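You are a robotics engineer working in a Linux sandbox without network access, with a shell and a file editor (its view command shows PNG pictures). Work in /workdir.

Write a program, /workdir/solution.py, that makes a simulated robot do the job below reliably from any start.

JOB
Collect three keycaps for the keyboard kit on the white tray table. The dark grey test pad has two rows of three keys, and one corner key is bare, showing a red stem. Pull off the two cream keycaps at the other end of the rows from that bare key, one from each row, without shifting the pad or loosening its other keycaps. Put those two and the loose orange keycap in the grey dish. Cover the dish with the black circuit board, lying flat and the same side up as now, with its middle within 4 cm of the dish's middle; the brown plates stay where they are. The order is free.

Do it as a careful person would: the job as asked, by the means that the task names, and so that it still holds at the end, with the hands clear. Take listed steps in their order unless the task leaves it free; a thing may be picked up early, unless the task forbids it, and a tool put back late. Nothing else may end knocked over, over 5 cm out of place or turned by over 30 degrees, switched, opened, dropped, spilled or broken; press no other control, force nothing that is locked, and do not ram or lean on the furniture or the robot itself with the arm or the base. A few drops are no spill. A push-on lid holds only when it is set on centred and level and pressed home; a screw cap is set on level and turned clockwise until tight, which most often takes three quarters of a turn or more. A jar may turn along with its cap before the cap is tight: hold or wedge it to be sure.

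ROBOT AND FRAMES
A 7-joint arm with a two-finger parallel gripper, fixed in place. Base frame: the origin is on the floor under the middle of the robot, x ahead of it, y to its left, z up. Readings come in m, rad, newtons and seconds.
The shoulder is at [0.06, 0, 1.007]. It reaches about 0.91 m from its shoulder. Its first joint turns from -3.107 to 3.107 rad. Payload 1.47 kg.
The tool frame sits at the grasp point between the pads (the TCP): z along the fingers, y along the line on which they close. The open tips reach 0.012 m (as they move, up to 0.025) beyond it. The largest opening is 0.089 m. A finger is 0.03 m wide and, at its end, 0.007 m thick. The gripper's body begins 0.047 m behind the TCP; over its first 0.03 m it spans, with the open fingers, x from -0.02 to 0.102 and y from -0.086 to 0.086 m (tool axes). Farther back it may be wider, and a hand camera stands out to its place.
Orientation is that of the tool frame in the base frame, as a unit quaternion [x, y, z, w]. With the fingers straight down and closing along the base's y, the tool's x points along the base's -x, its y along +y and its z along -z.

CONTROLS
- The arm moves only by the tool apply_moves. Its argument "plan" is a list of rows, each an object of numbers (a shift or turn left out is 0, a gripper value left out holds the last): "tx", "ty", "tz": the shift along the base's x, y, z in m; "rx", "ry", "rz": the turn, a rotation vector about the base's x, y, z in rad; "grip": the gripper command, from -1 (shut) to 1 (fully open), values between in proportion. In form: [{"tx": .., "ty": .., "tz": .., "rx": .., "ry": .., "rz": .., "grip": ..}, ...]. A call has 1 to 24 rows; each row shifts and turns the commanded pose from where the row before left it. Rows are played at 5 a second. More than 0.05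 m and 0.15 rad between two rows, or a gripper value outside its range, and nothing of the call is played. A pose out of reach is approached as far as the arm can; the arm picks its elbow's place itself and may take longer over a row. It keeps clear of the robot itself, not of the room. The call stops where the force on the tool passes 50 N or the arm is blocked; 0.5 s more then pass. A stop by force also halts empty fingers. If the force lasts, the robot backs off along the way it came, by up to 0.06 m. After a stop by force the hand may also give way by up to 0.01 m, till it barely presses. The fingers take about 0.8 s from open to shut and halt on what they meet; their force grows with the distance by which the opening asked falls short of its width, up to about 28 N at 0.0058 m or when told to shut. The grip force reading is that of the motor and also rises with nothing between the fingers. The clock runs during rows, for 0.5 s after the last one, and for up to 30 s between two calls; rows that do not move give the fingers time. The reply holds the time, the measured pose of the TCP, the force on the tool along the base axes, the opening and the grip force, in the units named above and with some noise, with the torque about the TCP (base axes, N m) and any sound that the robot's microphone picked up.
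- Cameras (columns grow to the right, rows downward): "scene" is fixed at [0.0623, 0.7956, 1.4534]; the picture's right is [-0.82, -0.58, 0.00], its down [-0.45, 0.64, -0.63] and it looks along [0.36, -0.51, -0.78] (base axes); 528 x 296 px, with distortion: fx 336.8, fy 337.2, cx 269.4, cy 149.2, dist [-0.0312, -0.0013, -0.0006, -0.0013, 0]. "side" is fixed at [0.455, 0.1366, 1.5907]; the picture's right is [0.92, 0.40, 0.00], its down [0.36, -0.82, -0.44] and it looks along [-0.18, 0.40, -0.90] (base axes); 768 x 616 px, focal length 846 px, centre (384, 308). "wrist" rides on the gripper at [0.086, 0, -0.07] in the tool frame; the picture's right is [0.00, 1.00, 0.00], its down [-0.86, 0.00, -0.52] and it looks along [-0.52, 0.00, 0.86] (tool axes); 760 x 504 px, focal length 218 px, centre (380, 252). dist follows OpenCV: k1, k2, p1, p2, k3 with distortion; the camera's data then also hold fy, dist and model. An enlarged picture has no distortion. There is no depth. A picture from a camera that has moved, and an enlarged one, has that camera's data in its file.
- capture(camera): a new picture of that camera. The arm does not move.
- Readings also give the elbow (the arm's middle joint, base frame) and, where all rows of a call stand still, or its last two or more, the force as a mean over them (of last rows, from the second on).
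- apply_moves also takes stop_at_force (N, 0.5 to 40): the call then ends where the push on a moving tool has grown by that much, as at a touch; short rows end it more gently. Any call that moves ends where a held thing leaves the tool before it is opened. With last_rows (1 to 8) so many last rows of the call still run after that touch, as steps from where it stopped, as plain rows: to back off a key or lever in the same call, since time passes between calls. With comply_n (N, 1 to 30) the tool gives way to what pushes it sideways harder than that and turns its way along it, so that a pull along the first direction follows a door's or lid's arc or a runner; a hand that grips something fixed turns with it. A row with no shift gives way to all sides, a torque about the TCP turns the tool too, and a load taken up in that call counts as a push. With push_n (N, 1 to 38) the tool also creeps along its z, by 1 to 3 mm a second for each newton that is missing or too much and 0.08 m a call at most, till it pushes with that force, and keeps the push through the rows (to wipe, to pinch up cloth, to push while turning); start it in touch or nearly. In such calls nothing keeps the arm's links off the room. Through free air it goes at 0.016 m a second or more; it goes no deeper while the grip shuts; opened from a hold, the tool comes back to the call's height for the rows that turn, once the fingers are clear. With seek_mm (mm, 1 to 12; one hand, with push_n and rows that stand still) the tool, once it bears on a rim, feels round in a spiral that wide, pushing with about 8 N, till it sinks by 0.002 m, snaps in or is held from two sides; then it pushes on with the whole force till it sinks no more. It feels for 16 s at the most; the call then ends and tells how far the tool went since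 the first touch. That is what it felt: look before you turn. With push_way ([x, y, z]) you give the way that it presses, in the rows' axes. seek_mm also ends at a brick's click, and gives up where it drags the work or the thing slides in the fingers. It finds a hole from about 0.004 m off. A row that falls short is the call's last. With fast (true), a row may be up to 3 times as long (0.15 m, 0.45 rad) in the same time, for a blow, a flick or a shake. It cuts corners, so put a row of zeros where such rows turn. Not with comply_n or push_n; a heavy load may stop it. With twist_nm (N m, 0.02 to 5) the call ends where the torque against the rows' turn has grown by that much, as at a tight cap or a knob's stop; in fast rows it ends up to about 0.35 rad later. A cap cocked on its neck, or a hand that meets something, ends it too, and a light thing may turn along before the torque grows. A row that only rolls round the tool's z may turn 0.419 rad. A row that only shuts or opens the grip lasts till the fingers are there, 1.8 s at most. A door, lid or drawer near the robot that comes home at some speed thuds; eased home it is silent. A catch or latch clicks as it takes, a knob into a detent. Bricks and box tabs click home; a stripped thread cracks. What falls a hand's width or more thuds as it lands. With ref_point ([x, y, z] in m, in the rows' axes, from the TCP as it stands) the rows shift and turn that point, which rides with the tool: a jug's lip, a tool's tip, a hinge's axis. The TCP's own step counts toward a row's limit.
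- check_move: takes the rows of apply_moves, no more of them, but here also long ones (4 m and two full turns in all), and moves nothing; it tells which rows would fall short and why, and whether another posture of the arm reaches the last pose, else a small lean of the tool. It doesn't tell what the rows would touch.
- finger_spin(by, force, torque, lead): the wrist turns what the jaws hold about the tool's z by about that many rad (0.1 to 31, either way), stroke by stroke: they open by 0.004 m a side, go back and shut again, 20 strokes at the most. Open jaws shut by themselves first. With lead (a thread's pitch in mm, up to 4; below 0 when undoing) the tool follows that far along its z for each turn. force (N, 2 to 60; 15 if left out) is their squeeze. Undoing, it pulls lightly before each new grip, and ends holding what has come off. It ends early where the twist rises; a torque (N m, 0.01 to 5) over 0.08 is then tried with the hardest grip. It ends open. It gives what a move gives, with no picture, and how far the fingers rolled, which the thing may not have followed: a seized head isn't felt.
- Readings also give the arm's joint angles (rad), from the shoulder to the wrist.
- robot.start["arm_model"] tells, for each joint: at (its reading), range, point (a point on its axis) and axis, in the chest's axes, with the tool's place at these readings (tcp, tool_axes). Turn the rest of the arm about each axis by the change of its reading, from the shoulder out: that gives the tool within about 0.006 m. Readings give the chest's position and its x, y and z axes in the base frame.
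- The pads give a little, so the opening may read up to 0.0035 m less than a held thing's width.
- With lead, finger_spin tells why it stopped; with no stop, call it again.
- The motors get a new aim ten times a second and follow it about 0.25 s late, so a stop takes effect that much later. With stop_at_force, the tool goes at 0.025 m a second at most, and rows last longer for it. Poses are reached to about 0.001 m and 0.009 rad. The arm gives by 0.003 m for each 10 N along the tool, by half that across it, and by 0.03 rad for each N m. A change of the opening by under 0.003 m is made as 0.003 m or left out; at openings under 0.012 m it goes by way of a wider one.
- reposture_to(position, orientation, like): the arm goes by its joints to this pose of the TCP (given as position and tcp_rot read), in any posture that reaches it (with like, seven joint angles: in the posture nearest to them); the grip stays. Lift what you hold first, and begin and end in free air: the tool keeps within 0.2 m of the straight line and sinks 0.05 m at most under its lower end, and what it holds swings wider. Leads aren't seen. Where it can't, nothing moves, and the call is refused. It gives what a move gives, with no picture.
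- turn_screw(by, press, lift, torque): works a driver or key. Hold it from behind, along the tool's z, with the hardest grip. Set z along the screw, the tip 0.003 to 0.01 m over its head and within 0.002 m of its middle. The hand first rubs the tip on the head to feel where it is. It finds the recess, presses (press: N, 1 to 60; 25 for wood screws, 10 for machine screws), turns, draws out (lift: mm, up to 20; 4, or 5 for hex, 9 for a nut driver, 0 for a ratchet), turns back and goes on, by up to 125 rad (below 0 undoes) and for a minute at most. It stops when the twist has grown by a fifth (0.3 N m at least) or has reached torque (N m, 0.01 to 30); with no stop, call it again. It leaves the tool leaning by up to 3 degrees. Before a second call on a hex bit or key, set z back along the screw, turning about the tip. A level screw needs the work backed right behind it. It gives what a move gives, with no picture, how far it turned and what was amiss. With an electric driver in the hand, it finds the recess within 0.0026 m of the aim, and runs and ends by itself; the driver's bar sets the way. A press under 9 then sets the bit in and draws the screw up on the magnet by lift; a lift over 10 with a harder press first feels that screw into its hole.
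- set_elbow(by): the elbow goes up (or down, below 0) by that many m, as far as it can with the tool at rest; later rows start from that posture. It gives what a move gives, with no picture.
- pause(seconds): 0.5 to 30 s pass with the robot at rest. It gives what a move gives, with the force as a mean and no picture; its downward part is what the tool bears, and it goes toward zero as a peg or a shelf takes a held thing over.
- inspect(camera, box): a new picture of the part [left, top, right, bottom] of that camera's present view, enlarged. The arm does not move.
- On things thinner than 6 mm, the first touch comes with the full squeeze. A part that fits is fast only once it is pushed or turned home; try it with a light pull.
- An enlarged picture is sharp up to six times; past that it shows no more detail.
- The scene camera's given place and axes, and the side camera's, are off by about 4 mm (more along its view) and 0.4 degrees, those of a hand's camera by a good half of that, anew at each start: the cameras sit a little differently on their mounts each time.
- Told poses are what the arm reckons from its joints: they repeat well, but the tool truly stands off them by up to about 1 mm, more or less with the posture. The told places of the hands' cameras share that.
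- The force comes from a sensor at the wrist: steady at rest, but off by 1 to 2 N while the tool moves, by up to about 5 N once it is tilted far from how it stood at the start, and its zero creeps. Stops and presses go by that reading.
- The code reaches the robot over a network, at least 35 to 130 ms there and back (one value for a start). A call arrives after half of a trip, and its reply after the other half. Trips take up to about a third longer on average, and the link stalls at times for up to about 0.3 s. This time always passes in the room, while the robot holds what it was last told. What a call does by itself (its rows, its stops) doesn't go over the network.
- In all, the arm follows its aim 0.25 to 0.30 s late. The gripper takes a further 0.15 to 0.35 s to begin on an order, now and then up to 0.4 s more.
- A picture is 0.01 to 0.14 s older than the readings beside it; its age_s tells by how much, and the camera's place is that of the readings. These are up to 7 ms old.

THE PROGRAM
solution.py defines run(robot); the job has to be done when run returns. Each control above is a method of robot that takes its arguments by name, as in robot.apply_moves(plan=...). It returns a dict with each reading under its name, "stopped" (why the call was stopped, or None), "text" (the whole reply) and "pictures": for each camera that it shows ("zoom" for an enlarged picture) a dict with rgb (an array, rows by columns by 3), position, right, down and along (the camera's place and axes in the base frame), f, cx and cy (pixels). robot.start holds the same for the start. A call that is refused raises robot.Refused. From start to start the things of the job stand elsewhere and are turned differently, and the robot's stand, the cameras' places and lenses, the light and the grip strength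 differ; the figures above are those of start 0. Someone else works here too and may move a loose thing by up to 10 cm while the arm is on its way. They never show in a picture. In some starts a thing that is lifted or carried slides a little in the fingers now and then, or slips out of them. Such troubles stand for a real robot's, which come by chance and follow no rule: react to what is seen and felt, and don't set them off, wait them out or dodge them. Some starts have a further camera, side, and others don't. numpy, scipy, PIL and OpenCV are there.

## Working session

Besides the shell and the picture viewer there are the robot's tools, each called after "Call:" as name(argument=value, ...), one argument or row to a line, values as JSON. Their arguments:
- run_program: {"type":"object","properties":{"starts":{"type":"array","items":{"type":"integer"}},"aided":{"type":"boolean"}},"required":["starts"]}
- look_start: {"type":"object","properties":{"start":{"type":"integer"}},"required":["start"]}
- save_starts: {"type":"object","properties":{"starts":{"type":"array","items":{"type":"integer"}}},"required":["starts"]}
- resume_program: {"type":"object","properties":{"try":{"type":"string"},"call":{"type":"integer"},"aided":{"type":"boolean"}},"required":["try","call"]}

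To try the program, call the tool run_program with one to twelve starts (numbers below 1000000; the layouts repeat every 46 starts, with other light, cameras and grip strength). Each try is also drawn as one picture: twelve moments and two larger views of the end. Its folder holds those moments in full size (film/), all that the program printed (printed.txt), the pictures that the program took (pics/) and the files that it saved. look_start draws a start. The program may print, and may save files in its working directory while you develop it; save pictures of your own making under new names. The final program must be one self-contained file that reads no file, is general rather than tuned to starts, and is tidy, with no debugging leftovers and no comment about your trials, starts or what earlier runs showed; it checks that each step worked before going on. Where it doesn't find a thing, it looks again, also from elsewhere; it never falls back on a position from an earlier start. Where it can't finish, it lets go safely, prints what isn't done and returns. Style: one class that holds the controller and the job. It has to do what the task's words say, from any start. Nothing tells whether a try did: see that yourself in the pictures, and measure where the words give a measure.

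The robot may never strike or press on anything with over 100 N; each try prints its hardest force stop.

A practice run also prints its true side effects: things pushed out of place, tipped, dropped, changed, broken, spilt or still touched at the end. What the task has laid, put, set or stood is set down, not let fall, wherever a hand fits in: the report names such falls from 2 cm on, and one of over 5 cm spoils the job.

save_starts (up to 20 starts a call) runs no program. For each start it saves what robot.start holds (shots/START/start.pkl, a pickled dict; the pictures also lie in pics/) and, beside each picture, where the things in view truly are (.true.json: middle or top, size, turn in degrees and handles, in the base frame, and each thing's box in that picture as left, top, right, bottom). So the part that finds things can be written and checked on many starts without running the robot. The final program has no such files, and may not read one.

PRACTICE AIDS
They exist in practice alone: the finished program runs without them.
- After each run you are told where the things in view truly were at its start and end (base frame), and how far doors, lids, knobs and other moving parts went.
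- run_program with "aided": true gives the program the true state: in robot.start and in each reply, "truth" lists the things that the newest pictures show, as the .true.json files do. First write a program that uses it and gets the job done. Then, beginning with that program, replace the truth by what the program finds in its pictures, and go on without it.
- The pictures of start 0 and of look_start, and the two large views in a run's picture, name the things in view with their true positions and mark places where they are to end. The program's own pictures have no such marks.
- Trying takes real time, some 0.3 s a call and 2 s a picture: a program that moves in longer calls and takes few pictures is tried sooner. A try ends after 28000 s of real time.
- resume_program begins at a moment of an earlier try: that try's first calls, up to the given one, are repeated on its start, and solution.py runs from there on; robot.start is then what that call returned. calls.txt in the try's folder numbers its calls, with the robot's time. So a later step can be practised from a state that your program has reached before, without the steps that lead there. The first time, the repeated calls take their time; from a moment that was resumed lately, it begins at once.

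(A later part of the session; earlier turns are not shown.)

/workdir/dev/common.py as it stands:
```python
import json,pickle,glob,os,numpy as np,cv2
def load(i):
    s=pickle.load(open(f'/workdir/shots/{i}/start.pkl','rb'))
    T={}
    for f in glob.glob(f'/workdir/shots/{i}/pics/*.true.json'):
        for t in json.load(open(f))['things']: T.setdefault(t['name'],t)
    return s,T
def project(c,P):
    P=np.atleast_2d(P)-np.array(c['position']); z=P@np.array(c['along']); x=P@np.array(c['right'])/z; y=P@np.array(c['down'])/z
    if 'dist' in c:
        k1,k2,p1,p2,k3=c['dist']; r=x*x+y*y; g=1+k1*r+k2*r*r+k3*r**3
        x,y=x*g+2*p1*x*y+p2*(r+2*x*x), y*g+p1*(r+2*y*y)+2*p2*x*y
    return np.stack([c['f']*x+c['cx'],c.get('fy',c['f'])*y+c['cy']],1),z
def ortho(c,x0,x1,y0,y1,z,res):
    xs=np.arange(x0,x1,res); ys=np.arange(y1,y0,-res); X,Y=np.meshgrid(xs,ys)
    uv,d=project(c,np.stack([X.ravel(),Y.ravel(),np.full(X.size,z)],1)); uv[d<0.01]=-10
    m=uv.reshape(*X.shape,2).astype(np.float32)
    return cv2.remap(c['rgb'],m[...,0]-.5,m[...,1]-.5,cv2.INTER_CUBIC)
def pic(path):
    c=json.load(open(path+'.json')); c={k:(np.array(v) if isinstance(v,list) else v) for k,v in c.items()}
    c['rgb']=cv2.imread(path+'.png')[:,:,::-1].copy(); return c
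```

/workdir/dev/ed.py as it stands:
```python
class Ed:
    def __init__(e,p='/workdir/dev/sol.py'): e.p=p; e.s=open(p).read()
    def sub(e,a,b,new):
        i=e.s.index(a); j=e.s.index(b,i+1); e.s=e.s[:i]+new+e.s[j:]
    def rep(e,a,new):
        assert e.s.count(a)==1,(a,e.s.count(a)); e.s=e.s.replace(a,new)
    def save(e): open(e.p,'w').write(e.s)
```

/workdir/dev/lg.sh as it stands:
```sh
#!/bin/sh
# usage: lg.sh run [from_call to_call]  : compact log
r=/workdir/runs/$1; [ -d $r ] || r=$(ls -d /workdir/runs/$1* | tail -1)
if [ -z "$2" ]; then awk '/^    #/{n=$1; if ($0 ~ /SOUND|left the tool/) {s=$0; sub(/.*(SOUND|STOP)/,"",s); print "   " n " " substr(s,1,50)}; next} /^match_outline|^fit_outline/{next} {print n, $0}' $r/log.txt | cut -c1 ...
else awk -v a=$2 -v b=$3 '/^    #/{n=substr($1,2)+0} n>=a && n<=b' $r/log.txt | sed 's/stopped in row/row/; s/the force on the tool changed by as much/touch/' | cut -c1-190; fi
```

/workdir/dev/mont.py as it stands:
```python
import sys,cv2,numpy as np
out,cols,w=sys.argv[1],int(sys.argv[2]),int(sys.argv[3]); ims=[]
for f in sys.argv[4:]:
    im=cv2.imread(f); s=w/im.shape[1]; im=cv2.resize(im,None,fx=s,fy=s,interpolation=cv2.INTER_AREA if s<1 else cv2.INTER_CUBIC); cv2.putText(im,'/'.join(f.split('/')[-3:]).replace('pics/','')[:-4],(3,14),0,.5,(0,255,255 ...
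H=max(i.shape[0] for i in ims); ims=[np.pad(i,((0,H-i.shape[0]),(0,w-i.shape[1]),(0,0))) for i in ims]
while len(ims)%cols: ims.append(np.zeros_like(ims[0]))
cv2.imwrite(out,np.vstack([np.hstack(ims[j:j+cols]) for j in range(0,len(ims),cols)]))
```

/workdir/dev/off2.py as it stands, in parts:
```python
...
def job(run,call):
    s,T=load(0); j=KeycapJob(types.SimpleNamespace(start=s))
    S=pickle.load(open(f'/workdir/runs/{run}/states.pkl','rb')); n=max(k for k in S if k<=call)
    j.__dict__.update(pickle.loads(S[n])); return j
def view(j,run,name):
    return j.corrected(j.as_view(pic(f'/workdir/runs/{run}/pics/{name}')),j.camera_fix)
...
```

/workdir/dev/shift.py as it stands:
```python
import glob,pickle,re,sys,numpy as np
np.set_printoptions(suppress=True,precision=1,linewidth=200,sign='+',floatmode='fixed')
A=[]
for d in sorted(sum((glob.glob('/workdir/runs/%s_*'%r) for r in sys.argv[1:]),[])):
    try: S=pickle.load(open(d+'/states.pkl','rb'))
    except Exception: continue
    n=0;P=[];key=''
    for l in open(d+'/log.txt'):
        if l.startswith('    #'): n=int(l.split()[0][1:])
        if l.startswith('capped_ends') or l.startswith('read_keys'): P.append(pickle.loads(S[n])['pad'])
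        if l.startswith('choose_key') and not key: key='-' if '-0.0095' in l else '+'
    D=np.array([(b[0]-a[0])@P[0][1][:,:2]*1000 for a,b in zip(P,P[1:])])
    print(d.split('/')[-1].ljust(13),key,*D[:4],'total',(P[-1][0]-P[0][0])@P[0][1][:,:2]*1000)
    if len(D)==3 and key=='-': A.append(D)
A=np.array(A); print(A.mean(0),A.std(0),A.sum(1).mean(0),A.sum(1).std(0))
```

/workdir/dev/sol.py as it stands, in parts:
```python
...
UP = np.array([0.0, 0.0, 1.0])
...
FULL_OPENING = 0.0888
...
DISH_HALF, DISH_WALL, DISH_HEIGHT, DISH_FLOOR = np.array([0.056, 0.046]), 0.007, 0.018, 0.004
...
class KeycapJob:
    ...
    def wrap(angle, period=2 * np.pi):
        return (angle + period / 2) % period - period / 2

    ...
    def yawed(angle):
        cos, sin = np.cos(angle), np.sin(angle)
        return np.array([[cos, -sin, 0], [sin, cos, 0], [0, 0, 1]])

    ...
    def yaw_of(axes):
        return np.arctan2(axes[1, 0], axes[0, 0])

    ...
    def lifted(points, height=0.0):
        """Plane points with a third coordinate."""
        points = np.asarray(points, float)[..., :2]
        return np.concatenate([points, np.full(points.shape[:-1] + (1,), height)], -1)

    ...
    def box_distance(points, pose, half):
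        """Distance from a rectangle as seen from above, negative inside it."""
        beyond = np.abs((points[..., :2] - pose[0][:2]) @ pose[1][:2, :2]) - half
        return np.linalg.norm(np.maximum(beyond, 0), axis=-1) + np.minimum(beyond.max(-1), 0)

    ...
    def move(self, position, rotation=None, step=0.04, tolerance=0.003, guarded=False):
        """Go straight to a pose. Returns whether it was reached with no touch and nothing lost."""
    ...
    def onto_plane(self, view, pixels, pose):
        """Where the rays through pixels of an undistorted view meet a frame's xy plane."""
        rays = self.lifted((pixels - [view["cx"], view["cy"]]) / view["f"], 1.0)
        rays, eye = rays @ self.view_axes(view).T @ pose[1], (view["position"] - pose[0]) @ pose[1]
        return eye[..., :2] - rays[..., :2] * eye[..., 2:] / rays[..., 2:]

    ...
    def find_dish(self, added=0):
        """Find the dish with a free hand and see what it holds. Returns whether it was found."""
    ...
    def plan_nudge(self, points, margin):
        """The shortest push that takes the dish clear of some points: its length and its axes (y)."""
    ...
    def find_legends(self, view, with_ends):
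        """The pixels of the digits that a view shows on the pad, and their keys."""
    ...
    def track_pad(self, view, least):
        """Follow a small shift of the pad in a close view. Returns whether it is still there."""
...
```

```bash
cd /workdir; ls runs/069_start100 runs/069_start100/pics | head -120; sh dev/lg.sh 069_start100 167 181
```

```text
runs/069_start100:
calls.txt
film
film.png
log.txt
pics
printed.txt
solution.py
states.pkl

runs/069_start100/pics:
000_scene.json
000_scene.png
000_side.json
000_side.png
000_wrist.json
000_wrist.png
002_wrist.json
002_wrist.png
004_zoom.json
004_zoom.png
007_wrist.json
007_wrist.png
010_zoom.json
010_zoom.png
013_zoom.json
013_zoom.png
015_zoom.json
015_zoom.png
017_zoom.json
017_zoom.png
020_zoom.json
020_zoom.png
034_zoom.json
034_zoom.png
036_zoom.json
036_zoom.png
038_zoom.json
038_zoom.png
052_wrist.json
052_wrist.png
054_zoom.json
054_zoom.png
057_zoom.json
057_zoom.png
060_zoom.json
060_zoom.png
077_zoom.json
077_zoom.png
081_zoom.json
081_zoom.png
106_zoom.json
106_zoom.png
109_zoom.json
109_zoom.png
112_zoom.json
112_zoom.png
114_zoom.json
114_zoom.png
117_zoom.json
117_zoom.png
120_zoom.json
120_zoom.png
134_wrist.json
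134_wrist.png
143_zoom.json
143_zoom.png
146_zoom.json
146_zoom.png
148_wrist.json
148_wrist.png
151_zoom.json
151_zoom.png
156_zoom.json
156_zoom.png
159_zoom.json
159_zoom.png
161_wrist.json
161_wrist.png
165_zoom.json
165_zoom.png
169_zoom.json
169_zoom.png
183_zoom.json
183_zoom.png
185_zoom.json
185_zoom.png
187_zoom.json
187_zoom.png
190_zoom.json
190_zoom.png
192_wrist.json
192_wrist.png
195_zoom.json
195_zoom.png
199_zoom.json
199_zoom.png
213_zoom.json
213_zoom.png
215_zoom.json
215_zoom.png
216_zoom.json
216_zoom.png
218_wrist.json
218_wrist.png
221_zoom.json
221_zoom.png
226_zoom.json
226_zoom.png
239_zoom.json
239_zoom.png
241_zoom.json
241_zoom.png
242_zoom.json
242_zoom.png
244_wrist.json
244_wrist.png
247_zoom.json
247_zoom.png
252_zoom.json
    #167 inspect {'camera': 'wrist', 'box': [298, 63, 461, 240]}
measure_cap -> (0.9511,[0.2888, 0.508, 0.7443],A(80.0,tilt 180.0))
locate_cap -> ([0.2888, 0.508, 0.7443],A(80.0,tilt 180.0))
plan_grasp -> ([0.2988, 0.508, 0.7443],A(0.0,tilt 0.0),0.0289)
plan_nudge -> (0.0120,A(-90.0,tilt 0.0))
    #168 apply2 t278 p[0.2854, 0.4478, 0.825] F[-0.1, 0.1, 0.6] M[-0.02, -0.02, 0.0] w0.0605 g0 j7 -0.35
    #169 apply2 t280 p[0.2855, 0.4479, 0.8251] F[-0.23, 0.08, 0.64] M[-0.02, -0.04, 0.0] w0.0000 g21 j7 -0.35
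    #170 apply4 t281 p[0.3833, 0.4997, 0.8246] F[-0.2, 0.1, 0.7] M[-0.02, -0.03, 0.0] w0.0000 g20 j7 -0.43
    #171 apply2 t282 p[0.3823, 0.501, 0.7908] F[-0.4, 0.0, 0.7] M[0.0, -0.07, 0.0] w0.0000 g21 j7 -0.40
    #172 apply10 t285 p[0.3821, 0.5011, 0.7759] F[-0.2, 0.0, 0.8] M[0.0, -0.03, 0.01] w0.0000 g21 j7 -0.40
    #173 apply7 t287 p[0.4015, 0.5011, 0.7762] F[-0.6, 0.1, 0.4] M[0.0, -0.05, 0.0] w0.0000 g21 j7 -0.43
      TRUTH keycap four ([0.373, 0.494, 0.748], 76.0, 0)
      TRUTH grey test dish ([0.369, 0.511, 0.749], -104.0, 0)
    #174 apply2 t288 p[0.3966, 0.5013, 0.7761] F[-0.2, -0.1, 0.6] M[0.02, -0.02, 0.0] w0.0000 g21 j7 -0.42
    #175 apply5 t289 p[0.3966, 0.501, 0.8054] F[-0.5, 0.1, 0.7] M[-0.01, -0.08, 0.0] w0.0000 g21 j7 -0.43
    #176 apply2 t290 p[0.397, 0.501, 0.8257] F[-0.3, -0.1, 0.7] M[0.01, -0.05, 0.0] w0.0000 g21 j7 -0.44
    #177 apply2 t292 p[0.397, 0.501, 0.8257] F[-0.39, 0.01, 0.67] M[-0.02, -0.06, 0.0] w0.0605 g0 j7 -0.44
    #178 apply3 t293 p[0.352, 0.4453, 0.847] F[-0.4, 0.0, 0.7] M[0.0, -0.05, 0.0] w0.0605 g0 j7 -0.45
    #179 inspect {'camera': 'wrist', 'box': [256, 0, 501, 269]}
track_dish -> 0.0314
    #180 apply2 t295 p[0.3686, 0.4558, 0.8486] F[-0.5, 0.0, 0.8] M[0.0, -0.07, 0.0] w0.0605 g0 j7 -0.47
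    #181 inspect {'camera': 'wrist', 'box': [257, 0, 500, 268]}
track_dish -> 0.0015
spot_caps -> ((0.9735,[0.3723, 0.4945, 0.7483],A(80.0,tilt 0.0)))
find_dish -> True
pick_cap -> False
```

```bash
cd /workdir; python3 dev/mont.py dev/m.png 2 700 runs/069_start100/pics/218_wrist.png runs/069_start100/pics/239_zoom.png runs/069_start100/pics/244_wrist.png runs/069_start100/pics/242_zoom.png
```

```text
(no output)
```

View /workdir/dev/m.png

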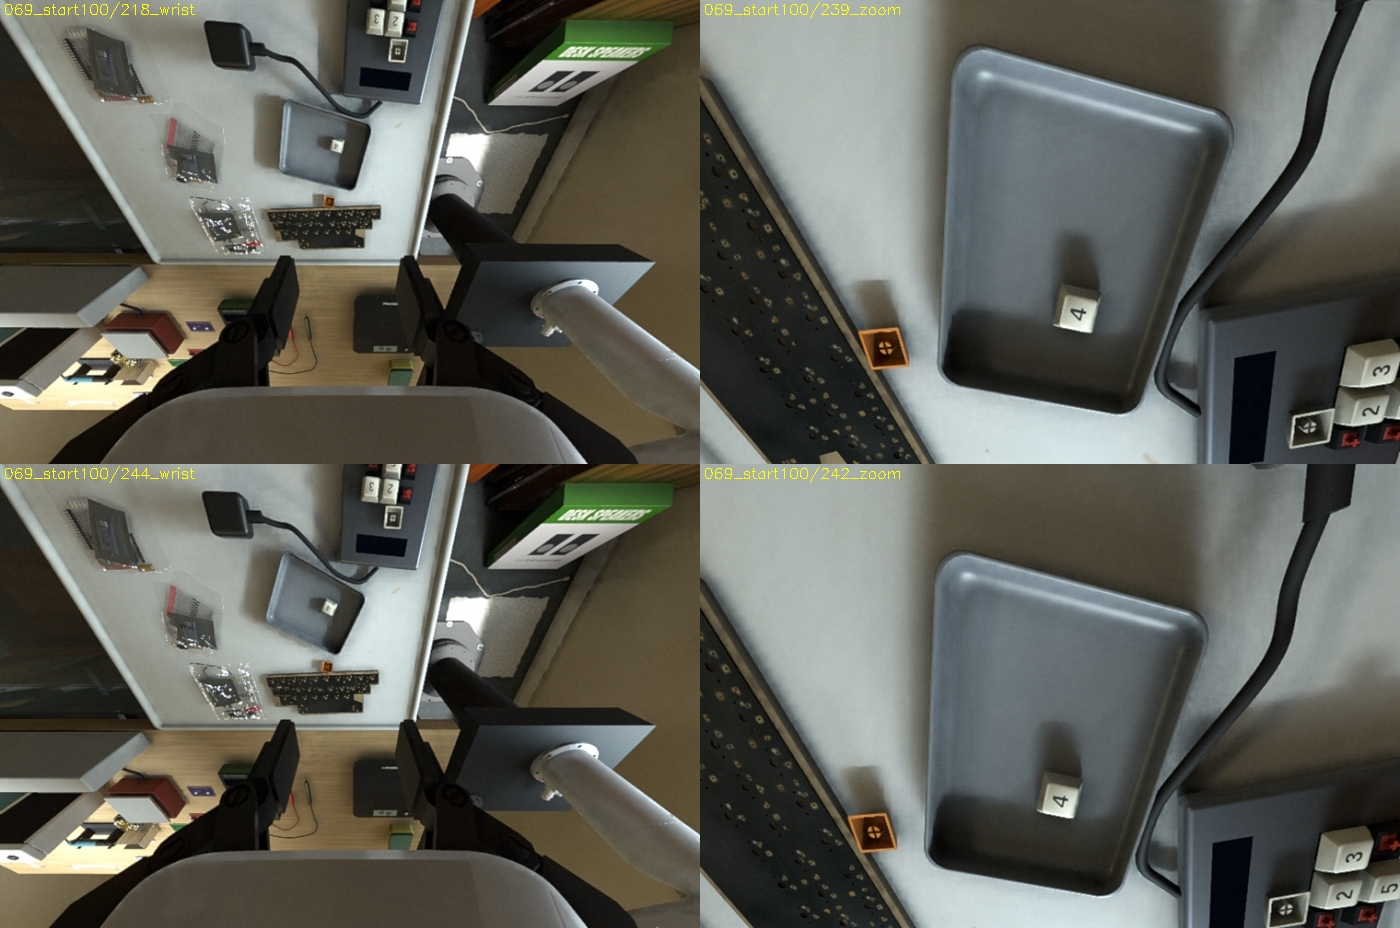

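```bash
cd /workdir; sh dev/lg.sh 069_start102 | cut -c1-150 | grep -v "red_area\|track_pad -> True\|keycap two\|keycap five" | sed -n '8,150p'
```

```text
#3 find_tray -> True
#6 spot_pad -> ([0.4992, 0.4505, 0.7694],A(99.0,tilt 0.0))
#8 spot_pad -> None
#16 fit_pad -> (95e-6,([0.5014, 0.4503, 0.7713],A(100.0,tilt 0.2)),[-0.0007, 0.0006, 0.0005, 0.0012, -0.0009, -0.0])
#22 touch_down -> -0.0017
#23 measure_pad -> True
#31 measure_board -> (view,([0.2362, 0.5182, 0.7477],A(92.3,tilt 0.5)))
#36 touch_down -> -186e-6
#43 track_dish -> 0.0015
#43 spot_caps -> ()
#43 find_dish -> True
#45 read_keys -> ()
#50 lower_to_keys -> [0.5063, 0.4236, 0.7563]
#52 touch_down -> -98e-6
   #53  pop, pop
#54       TRUTH keycap four ([0.514, 0.433, 0.765], 99.0, 2)
#54       TRUTH keycap one ([0.495, 0.43, 0.765], 100.0, 2)
#55       TRUTH six-key test pad ([0.476, 0.445, 0.753], 99.0, 2)
#56       TRUTH keycap four ([0.514, 0.431, 0.767], 98.0, 0)
#56       TRUTH keycap one ([0.495, 0.428, 0.767], 99.0, 0)
#56       TRUTH six-key test pad ([0.477, 0.445, 0.751], 99.0, 0)
#58 loosen_caps -> None
#62 read_keys -> ()
#62 choose_key -> [-0.019, 0.0095]
#68 lower_to_keys -> [0.4991, 0.4216, 0.7652]
#70       TRUTH keycap one ([0.496, 0.428, 0.766], 100.0, 3)
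#70 touch_down -> 39e-6
#72       TRUTH keycap four ([0.516, 0.432, 0.766], 98.0, 2)
#72       TRUTH keycap one ([0.497, 0.429, 0.77], 100.0, 3)
#72       TRUTH six-key test pad ([0.479, 0.447, 0.751], 96.0, 0)
#72 pinch_cap -> True
#73       TRUTH keycap four ([0.516, 0.432, 0.767], 100.0, 0)
#73       TRUTH keycap one ([0.498, 0.429, 0.772], 100.0, 3)
#75       TRUTH keycap one ([0.497, 0.429, 0.775], 100.0, 3)
#76 draw_cap_off -> True
#77       TRUTH keycap one ([0.5, 0.418, 0.786], 100.0, 3)
#78       TRUTH keycap one ([0.502, 0.418, 0.786], 101.0, 25)
#78 pull_cap -> True
#78 plan_release -> ([0.3633, 0.4781, 0.7581],A(-90.0,tilt 0.0))
#79       TRUTH keycap one ([0.502, 0.418, 0.804], 101.0, 25)
#80       TRUTH keycap one ([0.43, 0.454, 0.803], 95.0, 25)
#81       TRUTH keycap one ([0.416, 0.39, 0.744], -127.0, 0)
#83 DROP cap 0.5279573559170843
#83 carry -> False
#83 put_in_dish -> False
#86 track_dish -> 0.0000
#86 spot_caps -> ()
#88 spot_caps -> ()
#90 spot_caps -> ()
#92 spot_caps -> ()
#92 find_dish -> True
#94 track_pad -> False
#96 spot_pad -> ([0.4893, 0.4535, 0.7701],A(-45.0,tilt 0.0))
#98 spot_pad -> ([0.5077, 0.4467, 0.7701],A(102.0,tilt 0.0))
#106 measure_pad -> False
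#108 spot_pad -> ([0.2156, 0.623, 0.7701],A(120.0,tilt 0.0))
#110 spot_pad -> None
#118 measure_pad -> False
#120 spot_pad -> ([0.4998, 0.449, 0.7701],A(93.0,tilt 0.0))
#122 spot_pad -> None
#130 fit_pad -> (66e-6,([0.5045, 0.4509, 0.7728],A(95.9,tilt 0.8)),[0.0007, 0.001, -0.0013, -0.0035, -0.0053, -0.0019])
#136 touch_down -> -0.0026
#137 measure_pad -> True
#141 read_keys -> ()
#141 spot_caps -> ()
#141 choose_key -> [-0.019, -0.0095]
#147 lower_to_keys -> [0.5166, 0.4247, 0.7651]
#149 pinch_cap -> True
#150       TRUTH keycap four ([0.516, 0.431, 0.769], 96.0, 0)
#152       TRUTH keycap four ([0.516, 0.431, 0.773], 96.0, 0)
#153 draw_cap_off -> True
#154       TRUTH keycap four ([0.517, 0.419, 0.783], 96.0, 0)
#155 pull_cap -> True
#155 plan_release -> ([0.3633, 0.4781, 0.7581],A(-90.0,tilt 0.0))
#156       TRUTH keycap four ([0.517, 0.42, 0.799], 96.0, 1)
#157       TRUTH keycap four ([0.364, 0.484, 0.798], 90.0, 1)
#157 carry -> True
#158 track_dish -> 0.0000
#159       TRUTH keycap four ([0.363, 0.485, 0.753], 90.0, 1)
#160       TRUTH keycap four ([0.363, 0.485, 0.749], 90.0, 1)
#160 touch_down -> 0.0039
#162 put_in_dish -> True
#166 track_dish -> 0.0015
#166 spot_caps -> ((0.9741,[0.3633, 0.4856, 0.7486],A(0.0,tilt 0.0)))
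#166 find_dish -> True
#168 read_keys -> ()
#170 spot_orange -> [0.3685, 0.4183, 0.7461]
#173 measure_cap -> (0.9703,[0.3695, 0.4153, 0.7446],A(80.0,tilt 0.0))
#173 locate_cap -> ([0.3695, 0.4153, 0.7446],A(80.0,tilt 0.0))
#173 plan_grasp -> ([0.3695, 0.4153, 0.7446],A(-100.0,tilt 0.0),0.0260)
#177 measure_cap -> (1.1027,[0.368, 0.4163, 0.7446],A(80.0,tilt 0.0))
#181 touch_down -> 181e-6
#183       TRUTH orange keycap ([0.369, 0.417, 0.745], 81.0, 1)
#184       TRUTH orange keycap ([0.368, 0.417, 0.783], 81.0, 1)
#184 pick_cap -> True
#184 plan_release -> ([0.3633, 0.5216, 0.7581],A(-90.0,tilt 0.0))
#185       TRUTH orange keycap ([0.369, 0.417, 0.799], 81.0, 1)
#186       TRUTH orange keycap ([0.363, 0.522, 0.8], 90.0, 1)
#186 carry -> True
#187 track_dish -> 0.0051
#188       TRUTH orange keycap ([0.364, 0.523, 0.754], 90.0, 1)
#189       TRUTH orange keycap ([0.364, 0.523, 0.749], 90.0, 1)
#189 touch_down -> 0.0029
#191 put_in_dish -> True
#195 track_dish -> 0.0051
#195 spot_caps -> ((0.9602,[0.3633, 0.5231, 0.7486],A(0.0,tilt 0.0)),(0.9484,[0.3633, 0.4856, 0.7486],A(0.0,tilt 0.0)))
#195 find_dish -> True
#197 spot_orange -> [0.361, 0.5262, 0.7461]
#199 spot_caps -> ((0.7153,[0.4157, 0.3913, 0.7446],A(50.0,tilt 0.0)))
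#204 measure_cap -> (0.8825,[0.4157, 0.3903, 0.7446],A(50.0,tilt 0.0))
#204 locate_cap -> ([0.4157, 0.3903, 0.7446],A(50.0,tilt 0.0))
#204 plan_grasp -> ([0.4187, 0.3928, 0.7446],A(-140.0,tilt 0.0),0.0289)
#208 measure_cap -> (1.0076,[0.4162, 0.3913, 0.7446],A(50.0,tilt 0.0))
#212 touch_down -> 0.0002
#214       TRUTH six-key test pad ([0.478, 0.449, 0.751], 94.0, 0)
#215       TRUTH keycap one ([0.415, 0.39, 0.785], -140.0, 1)
#215 pick_cap -> True
#215 plan_release -> ([0.3333, 0.4736, 0.7581],A(180.0,tilt 0.0))
#216       TRUTH keycap one ([0.416, 0.39, 0.8], -140.0, 1)
#217       TRUTH keycap one ([0.331, 0.471, 0.801], -180.0, 1)
#218       TRUTH keycap one ([0.331, 0.471, 0.748], -176.0, 0)
#220 DROP cap 0.9775116998219714
#220 carry -> False
#220 put_in_dish -> False
#223 track_dish -> 0.0015
#223 spot_caps -> ((0.9490,[0.3633, 0.4856, 0.7486],A(0.0,tilt 0.0)),(0.9416,[0.3633, 0.5246, 0.7486],A(0.0,tilt 0.0)),(0.9036,[0.3303, 0.4721, 0.7486
#223 find_dish -> True
#227 measure_board -> (view,([0.2352, 0.5172, 0.7471],A(92.3,tilt 0.7)))
#227 plan_pinch -> (0.0030,0.0760,-0.0349,0.0029)
#230 track_dish -> 0.0039
#233 touch_down -> -79e-6
#239       TRUTH black circuit board ([0.234, 0.519, 0.747], -90.0, 0)
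#239       TRUTH brown stepped plate ([0.239, 0.517, 0.744], -90.0, 0)
#240       TRUTH black circuit board ([0.234, 0.517, 0.763], -90.0, 1)
#240 lift_board -> True
#241 track_dish -> 0.0000
#242       TRUTH black circuit board ([0.234, 0.518, 0.767], -90.0, 0)
#243       TRUTH black circuit board ([0.362, 0.505, 0.766], -91.0, 0)
#243 carry_board -> True
#244 track_dish -> None
#245       TRUTH black circuit board ([0.362, 0.505, 0.759], -91.0, 0)
#246 lay_board -> None
#253 measure_board -> (view,([0.3613, 0.505, 0.7597],A(91.7,tilt 1.2)))
```

```bash
cd /workdir; cat dev/off2.py; sh dev/lg.sh 069_start102 92 106; grep -n "^ *9[0-9]\|^ *10[0-6]" runs/069_start102/calls.txt | cut -c1-120 | head -20; ls runs/069_start102/pics | grep png | tr '\n' ' '; python3 dev/shift.py 065 067 069
```

```text
import sys,time,types,pickle; sys.path.insert(0,'/workdir/dev')
from common import load,pic
from sol import *
np.set_printoptions(suppress=True,precision=4,linewidth=200)
def job(run,call):
    s,T=load(0); j=KeycapJob(types.SimpleNamespace(start=s))
    S=pickle.load(open(f'/workdir/runs/{run}/states.pkl','rb')); n=max(k for k in S if k<=call)
    j.__dict__.update(pickle.loads(S[n])); return j
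def view(j,run,name):
    return j.corrected(j.as_view(pic(f'/workdir/runs/{run}/pics/{name}')),j.camera_fix)
def draw(j,v,centre,axes,col=(0,255,0),img=None):
    img=v['rgb'].copy() if img is None else img
    P=j.project(v,centre+CAP_CORNERS@axes.T)
    for f in CAP_FACES:
        for k in range(4): cv2.line(img,tuple((P[f[k-1]]*16).astype(int)),tuple((P[f[k]]*16).astype(int)),col,1,cv2.LINE_AA,4)
    return img
    #92 inspect {'camera': 'wrist', 'box': [254, 0, 502, 268]}
spot_caps -> ()
find_dish -> True
    #93 apply6 t156 p[0.4977, 0.4835, 0.8502] F[0.2, 0.4, 0.0] M[-0.06, 0.01, 0.0] w0.0605 g0 j7 2.28
    #94 inspect {'camera': 'wrist', 'box': [308, 123, 449, 261]}
track_pad -> False
    #95 apply11 t158 p[0.3266, 0.4803, 0.9803] F[0.4, 0.4, 0.1] M[-0.06, 0.04, 0.0] w0.0605 g0 j7 1.15
    #96 capture {'camera': 'wrist'}
spot_pad -> ([0.4893, 0.4535, 0.7701],A(-45.0,tilt 0.0))
    #97 apply7 t161 p[0.4655, 0.4781, 0.8896] F[0.5, 0.3, -0.6] M[-0.05, 0.06, 0.0] w0.0605 g0 j7 1.74
    #98 inspect {'camera': 'wrist', 'box': [260, 36, 500, 277]}
spot_pad -> ([0.5077, 0.4467, 0.7701],A(102.0,tilt 0.0))
    #99 apply6 t163 p[0.507, 0.4471, 0.8905] F[0.0, 0.6, -0.2] M[-0.09, -0.02, -0.01] w0.0605 g0 j7 2.20
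    #100 inspect {'camera': 'wrist', 'box': [326, 170, 431, 266]}
    #101 apply3 t164 p[0.5075, 0.4459, 0.8302] F[0.1, 0.5, 0.1] M[-0.07, -0.01, 0.01] w0.0605 g0 j7 2.20
    #102 inspect {'camera': 'wrist', 'box': [308, 192, 448, 309]}
    #103 apply13 t168 p[0.5076, 0.4472, 0.8301] F[0.2, 0.7, 0.1] M[-0.1, 0.01, 0.01] w0.0605 g0 j7 0.77
    #104 inspect {'camera': 'wrist', 'box': [308, 190, 449, 308]}
    #105 apply13 t171 p[0.5078, 0.4476, 0.8305] F[0.1, 0.4, 0.1] M[-0.06, 0.0, -0.01] w0.0605 g0 j7 -0.68
    #106 inspect {'camera': 'wrist', 'box': [308, 192, 448, 309]}
measure_pad -> False
90:90 144.8 s inspect
91:91 150.7 s apply_moves
92:92 150.8 s inspect
93:93 155.6 s apply_moves
94:94 155.6 s inspect
95:95 158.5 s apply_moves
96:96 158.6 s capture
97:97 161.1 s apply_moves
98:98 161.1 s inspect
99:99 163.2 s apply_moves
100:100 163.2 s inspect
101:101 164.5 s apply_moves
102:102 164.6 s inspect
103:103 167.9 s apply_moves
104:104 168.0 s inspect
105:105 171.2 s apply_moves
106:106 171.3 s inspect
000_scene.png 000_side.png 000_wrist.png 003_wrist.png 004_zoom.png 007_wrist.png 010_zoom.png 013_zoom.png 015_zoom.png 017_zoom.png 020_zoom.png 034_zoom.png 036_zoom.png 038_zoom.png 051_wrist.png 054_zoom.png 057_zoom.png 060_zoom.png 077_zoom.png 081_zoom.png 106_zoom.png 109_zoom.png 112_zoom.png 114_zoom.png 117_zoom.png 119_wrist.png 121_zoom.png 123_zoom.png 126_zoom.png 128_zoom.png 130_zoom.png 133_wrist.png 135_zoom.png 137_zoom.png 139_zoom.png 141_zoom.png 144_zoom.png 146_wrist.png 148_zoom.png 151_zoom.png 153_zoom.png 155_zoom.png 157_zoom.png 170_zoom.png 173_zoom.png 189_wrist.png 198_zoom.png 200_zoom.png 202_wrist.png 206_zoom.png 210_zoom.png 221_wrist.png 230_zoom.png 232_wrist.png 234_zoom.png 237_zoom.png 240_zoom.png 244_zoom.png 260_zoom.png 263_zoom.png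 265_zoom.png 268_wrist.png 280_wrist.png 283_wrist.png 290_zoom.png 292_zoom.png 065_start50   - [-0.3 -0.1] [-0.0 +0.8] [+0.1 -0.4] total [-0.2 +0.4]
065_start58   - [-0.7 -0.8] [-0.2 +1.9] [-0.2 -0.4] total [-1.2 +0.8]
065_start63   + [-0.3 -0.3] [-0.0 -1.1] [-0.2 +0.6] total [-0.5 -0.8]
065_start64   - [-0.3 -1.2] [-0.1 +0.1] [-0.2 +0.3] total [-0.5 -0.8]
065_start65   - [-1.2 -1.0] [-0.4 +1.4] [-0.0 +0.1] total [-1.6 +0.4]
065_start66   - [-0.8 -0.1] [-0.1 +1.0] [+0.2 +0.7] total [-0.8 +1.6]
065_start67   - [-1.2 +2.5] [+0.0 +2.2] [+0.0 -0.0] total [-1.2 +4.6]
065_start68   - [-0.3 +0.0] [-0.5 +2.3] [+0.1 +0.3] total [-0.7 +2.6]
065_start69   - [-0.8 -0.4] [+0.2 +2.0] [-0.1 +0.5] total [-0.7 +2.0]
065_start71   - [-0.4 +1.2] [-0.3 +1.8] [-0.4 -0.0] total [-1.1 +2.9]
065_start73   - [-1.0 -0.4] [+0.2 +2.5] [+0.1 -1.0] total [-0.7 +1.2]
065_start78   - [-0.2 +0.4] [-0.3 +3.3] [-0.0 +0.6] [+0.4 +1.0] total [-1.0 +9.6]
067_start46   - [+0.0 -0.1] [-0.1 -0.1] [+0.7 +0.7] [+0.6 -0.7] total [+1.2 -0.2]
067_start54   + [-0.6 -0.2] [+0.2 -2.1] [-0.8 -0.6] total [-1.3 -2.9]
067_start56   + [-0.4 -0.4] [-0.4 -0.6] [+0.0 +0.1] total [-0.8 -0.9]Traceback (most recent call last):
  File "/workdir/dev/shift.py", line 13, in <module>
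    print(d.split('/')[-1].ljust(13),key,*D[:4],'total',(P[-1][0]-P[0][0])@P[0][1][:,:2]*1000)
                                                         ~^^^^
IndexError: list index out of range
```

```bash
cd /workdir; cat dev/shift.py; P=runs/069_start102/pics; python3 dev/mont.py dev/m.png 3 460 $P/117_zoom.png $P/121_zoom.png $P/123_zoom.png $P/126_zoom.png $P/128_zoom.png $P/130_zoom.png
cd dev; cat > z1.py <<'E'
from off2 import *
R='069_start102'
j=job(R,94); v=view(j,R,'117_zoom')
px,keys=j.find_legends(v,False); print(keys, j.onto_plane(v,px,j.pad)-keys)
j=job(R,98); print(j.pad)
j.pad=(np.array([0.5077, 0.4467, 0.7701]),j.yawed(np.radians(102)))
for n in ('123','126','128','130'):
    v=view(j,R,n+'_zoom'); px,keys=j.find_legends(v,False); print(n,keys, j.onto_plane(v,px,j.pad)-keys)
E
python3 z1.py
```

```text
import glob,pickle,re,sys,numpy as np
np.set_printoptions(suppress=True,precision=1,linewidth=200,sign='+',floatmode='fixed')
A=[]
for d in sorted(sum((glob.glob('/workdir/runs/%s_*'%r) for r in sys.argv[1:]),[])):
    try: S=pickle.load(open(d+'/states.pkl','rb'))
    except Exception: continue
    n=0;P=[];key=''
    for l in open(d+'/log.txt'):
        if l.startswith('    #'): n=int(l.split()[0][1:])
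        if l.startswith('capped_ends') or l.startswith('read_keys'): P.append(pickle.loads(S[n])['pad'])
        if l.startswith('choose_key') and not key: key='-' if '-0.0095' in l else '+'
    D=np.array([(b[0]-a[0])@P[0][1][:,:2]*1000 for a,b in zip(P,P[1:])])
    print(d.split('/')[-1].ljust(13),key,*D[:4],'total',(P[-1][0]-P[0][0])@P[0][1][:,:2]*1000)
    if len(D)==3 and key=='-': A.append(D)
A=np.array(A); print(A.mean(0),A.std(0),A.sum(1).mean(0),A.sum(1).std(0))
[[ 0.     -0.0095]
 [ 0.0191  0.0095]
 [ 0.      0.0095]] [[-0.0001 -0.0009]
 [ 0.0014 -0.0023]
 [ 0.0012 -0.0011]]
(array([0.4893, 0.4535, 0.7701]), array([[ 0.7071,  0.7071,  0.    ],
       [-0.7071,  0.7071,  0.    ],
       [ 0.    ,  0.    ,  1.    ]]))
123 [[ 0.     -0.0095]
 [ 0.0191  0.0095]
 [ 0.      0.0095]] [[0.0035 0.0027]
 [0.0056 0.0006]
 [0.0055 0.0024]]
126 [[ 0.     -0.0095]
 [ 0.0191  0.0095]
 [ 0.      0.0095]] [[0.0031 0.0027]
 [0.0053 0.0006]
 [0.0051 0.0024]]
128 [[ 0.     -0.0095]
 [ 0.      0.0095]] [[0.0033 0.0026]
 [0.0053 0.0023]]
130 [[ 0.     -0.0095]
 [ 0.      0.0095]] [[0.0034 0.0027]
 [0.0054 0.0024]]
```

View /workdir/dev/m.png

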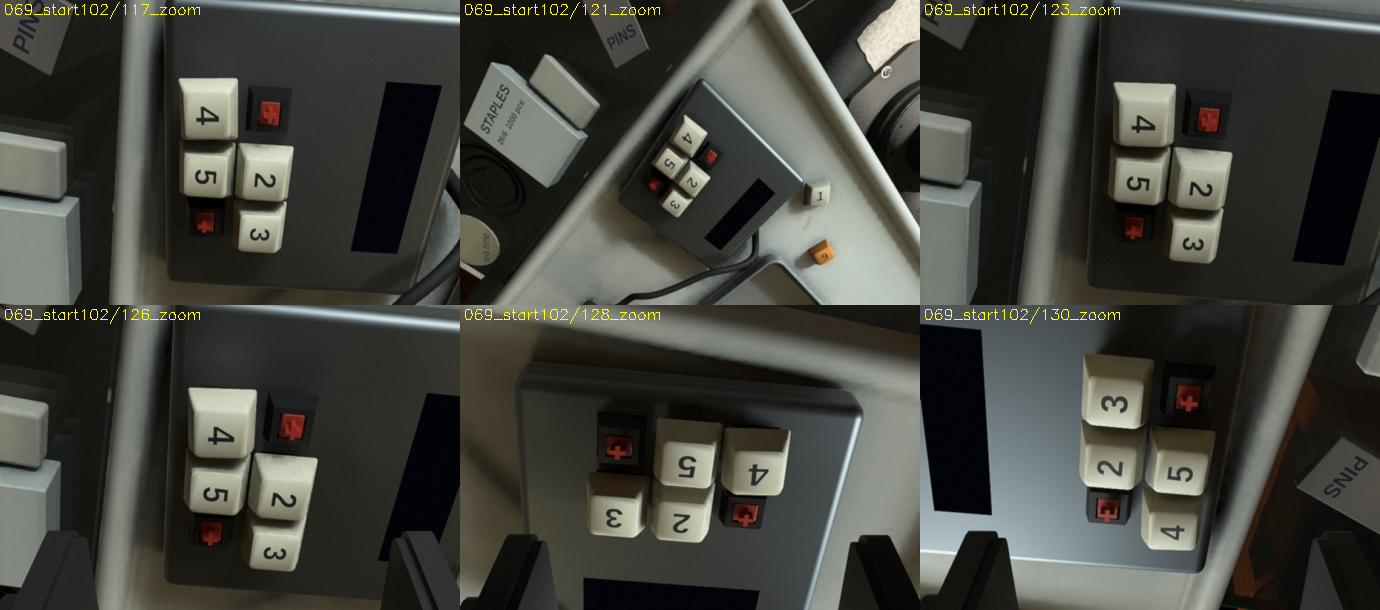

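```bash
cd /workdir/dev; cat > e13.py <<'E'
from ed import Ed
e=Ed()
e.rep('''        """Follow a small shift of the pad in a close view. Returns whether it is still there."""
        pixels, keys = self.find_legends(view, self.pad_is_whole)
        if len(keys) < least:
            return False
        shifts = self.onto_plane(view, pixels, self.pad) - keys
        shift = np.median(shifts, axis=0)
        if np.linalg.norm(shift) > 0.005 or np.median(np.linalg.norm(shifts - shift, axis=1)) > 0.0008:
            return False
        self.pad = self.pad[0] + self.pad[1] @ self.lifted(shift), self.pad[1]
        return True
''','''        """Follow a small shift or turn of the pad in a close view. Returns whether it is still there."""
        pixels, keys = self.find_legends(view, self.pad_is_whole)
        if len(keys) < least:
            return False
        seen = self.onto_plane(view, pixels, self.pad)
        angle = np.angle(np.vdot(*((points - points.mean(0)) @ [1, 1j] for points in (keys, seen))))
        turn = self.yawed(angle if len(keys) >= 3 and abs(angle) > 0.025 else 0.0)
        shifts = seen - keys @ turn[:2, :2].T
        shift = np.median(shifts, axis=0)
        if np.linalg.norm(shift) > 0.007 or np.median(np.linalg.norm(shifts - shift, axis=1)) > 0.0008:
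            return False
        self.pad = self.pad[0] + self.pad[1] @ self.lifted(shift), self.pad[1] @ turn
        return True
''')
e.rep('''        plan = self.box_distance(points, self.dish, DISH_HALF).min() < margin and self.plan_nudge(points, margin)
        if not plan:
            return False
        distance, axes = plan
''','''        plan = (self.box_distance(points, self.dish, DISH_HALF).min() < margin
                and abs(self.dish_turn) < np.radians(10) and self.plan_nudge(points, margin))
        if not plan:
            return False
        (distance, axes), yaw = plan, self.yaw_of(self.dish[1])
''')
e.rep('''        self.move(self.position + 0.03 * UP, step=0.01)
        self.find_dish()
        return True

    # ------------------------------------------------------------------- the pad
''','''        self.move(self.position + 0.03 * UP, step=0.01)
        self.find_dish()
        self.dish_turn += self.wrap(self.yaw_of(self.dish[1]) - yaw, np.pi)
        return True

    # ------------------------------------------------------------------- the pad
''')
e.rep('''        self.asked = FULL_OPENING
''','''        self.asked, self.dish_turn = FULL_OPENING, 0.0
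''')
e.save()
E
python3 e13.py; cat > z1.py <<'E'
from off2 import *
R='069_start102'
j=job(R,94); v=view(j,R,'117_zoom'); print(j.pad[0],np.degrees(j.yaw_of(j.pad[1])))
print(j.track_pad(v,3), j.pad[0],np.degrees(j.yaw_of(j.pad[1])))
E
python3 z1.py; cp sol.py sol_v13.py; cd ..; sh dev/lg.sh 069_start118 | cut -c1-150 | grep -A60 "plan_pinch" | head -80
```

```text
[0.5032 0.4498 0.7699] 100.04488743947424
True [0.504  0.4505 0.7699] 95.89957004077469
#179 plan_pinch -> (-0.0010,0.0760,-0.0349,0.0029)
#182 track_dish -> 0.0030
#185 touch_down -> 55e-6
#190       TRUTH black circuit board ([0.335, 0.569, 0.747], -90.0, 0)
#190       TRUTH brown stepped plate ([0.34, 0.568, 0.744], -90.0, 0)
#191 lift_board -> False
   #192  stopped in row 1: the held thing left the tool; t
#198 measure_board -> (view,([0.332, 0.5666, 0.7464],A(92.7,tilt 0.6)))
#198 track_dish -> 0.0030
#198 dish_is_covered -> False
#198 track_plates -> ([0.3423, 0.569, 0.7454],A(92.3,tilt 0.0))
#200 track_dish -> 0.0000
#200 spot_caps -> ((1.0091,[0.4285, 0.6141, 0.7479],A(5.0,tilt 0.0)),(1.0044,[0.436, 0.5841, 0.7479],A(0.0,tilt 0.0)),(1.0029,[0.4615, 0.5766, 0.7479]
#200 find_dish -> True
#200 plan_pinch -> (-0.0010,0.0760,-0.0349,0.0029)
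#203 track_dish -> 0.0030
#206 touch_down -> 117e-6
#211       TRUTH black circuit board ([0.332, 0.569, 0.747], -90.0, 0)
#211       TRUTH brown stepped plate ([0.338, 0.568, 0.744], -91.0, 0)
#212       TRUTH black circuit board ([0.331, 0.568, 0.762], -90.0, 0)
#212 lift_board -> True
#213 track_dish -> 0.0000
#214       TRUTH black circuit board ([0.331, 0.569, 0.766], -90.0, 0)
#215       TRUTH black circuit board ([0.421, 0.594, 0.766], -92.0, 0)
#216       TRUTH black circuit board ([0.421, 0.594, 0.759], -92.0, 0)
#218 DROP board 0.7543059607070823
#218 carry_board -> False
#218 lay_board -> None
#225 measure_board -> (view,([0.4193, 0.5922, 0.759],A(90.7,tilt 1.3)))
#225 track_dish -> 0.0021
#225 dish_is_covered -> True
```

```bash
cd /workdir; cp dev/sol.py solution.py; python3 -m py_compile solution.py && echo ok; awk 'length>120' solution.py | wc -l; grep -n "open(\|truth\|pickle" solution.py
```

```text
ok
0
1487:    def dish_lies_open(self):
1584:                if self.dish_lies_open() and not (self.find_dish() and self.fill_dish()):
```

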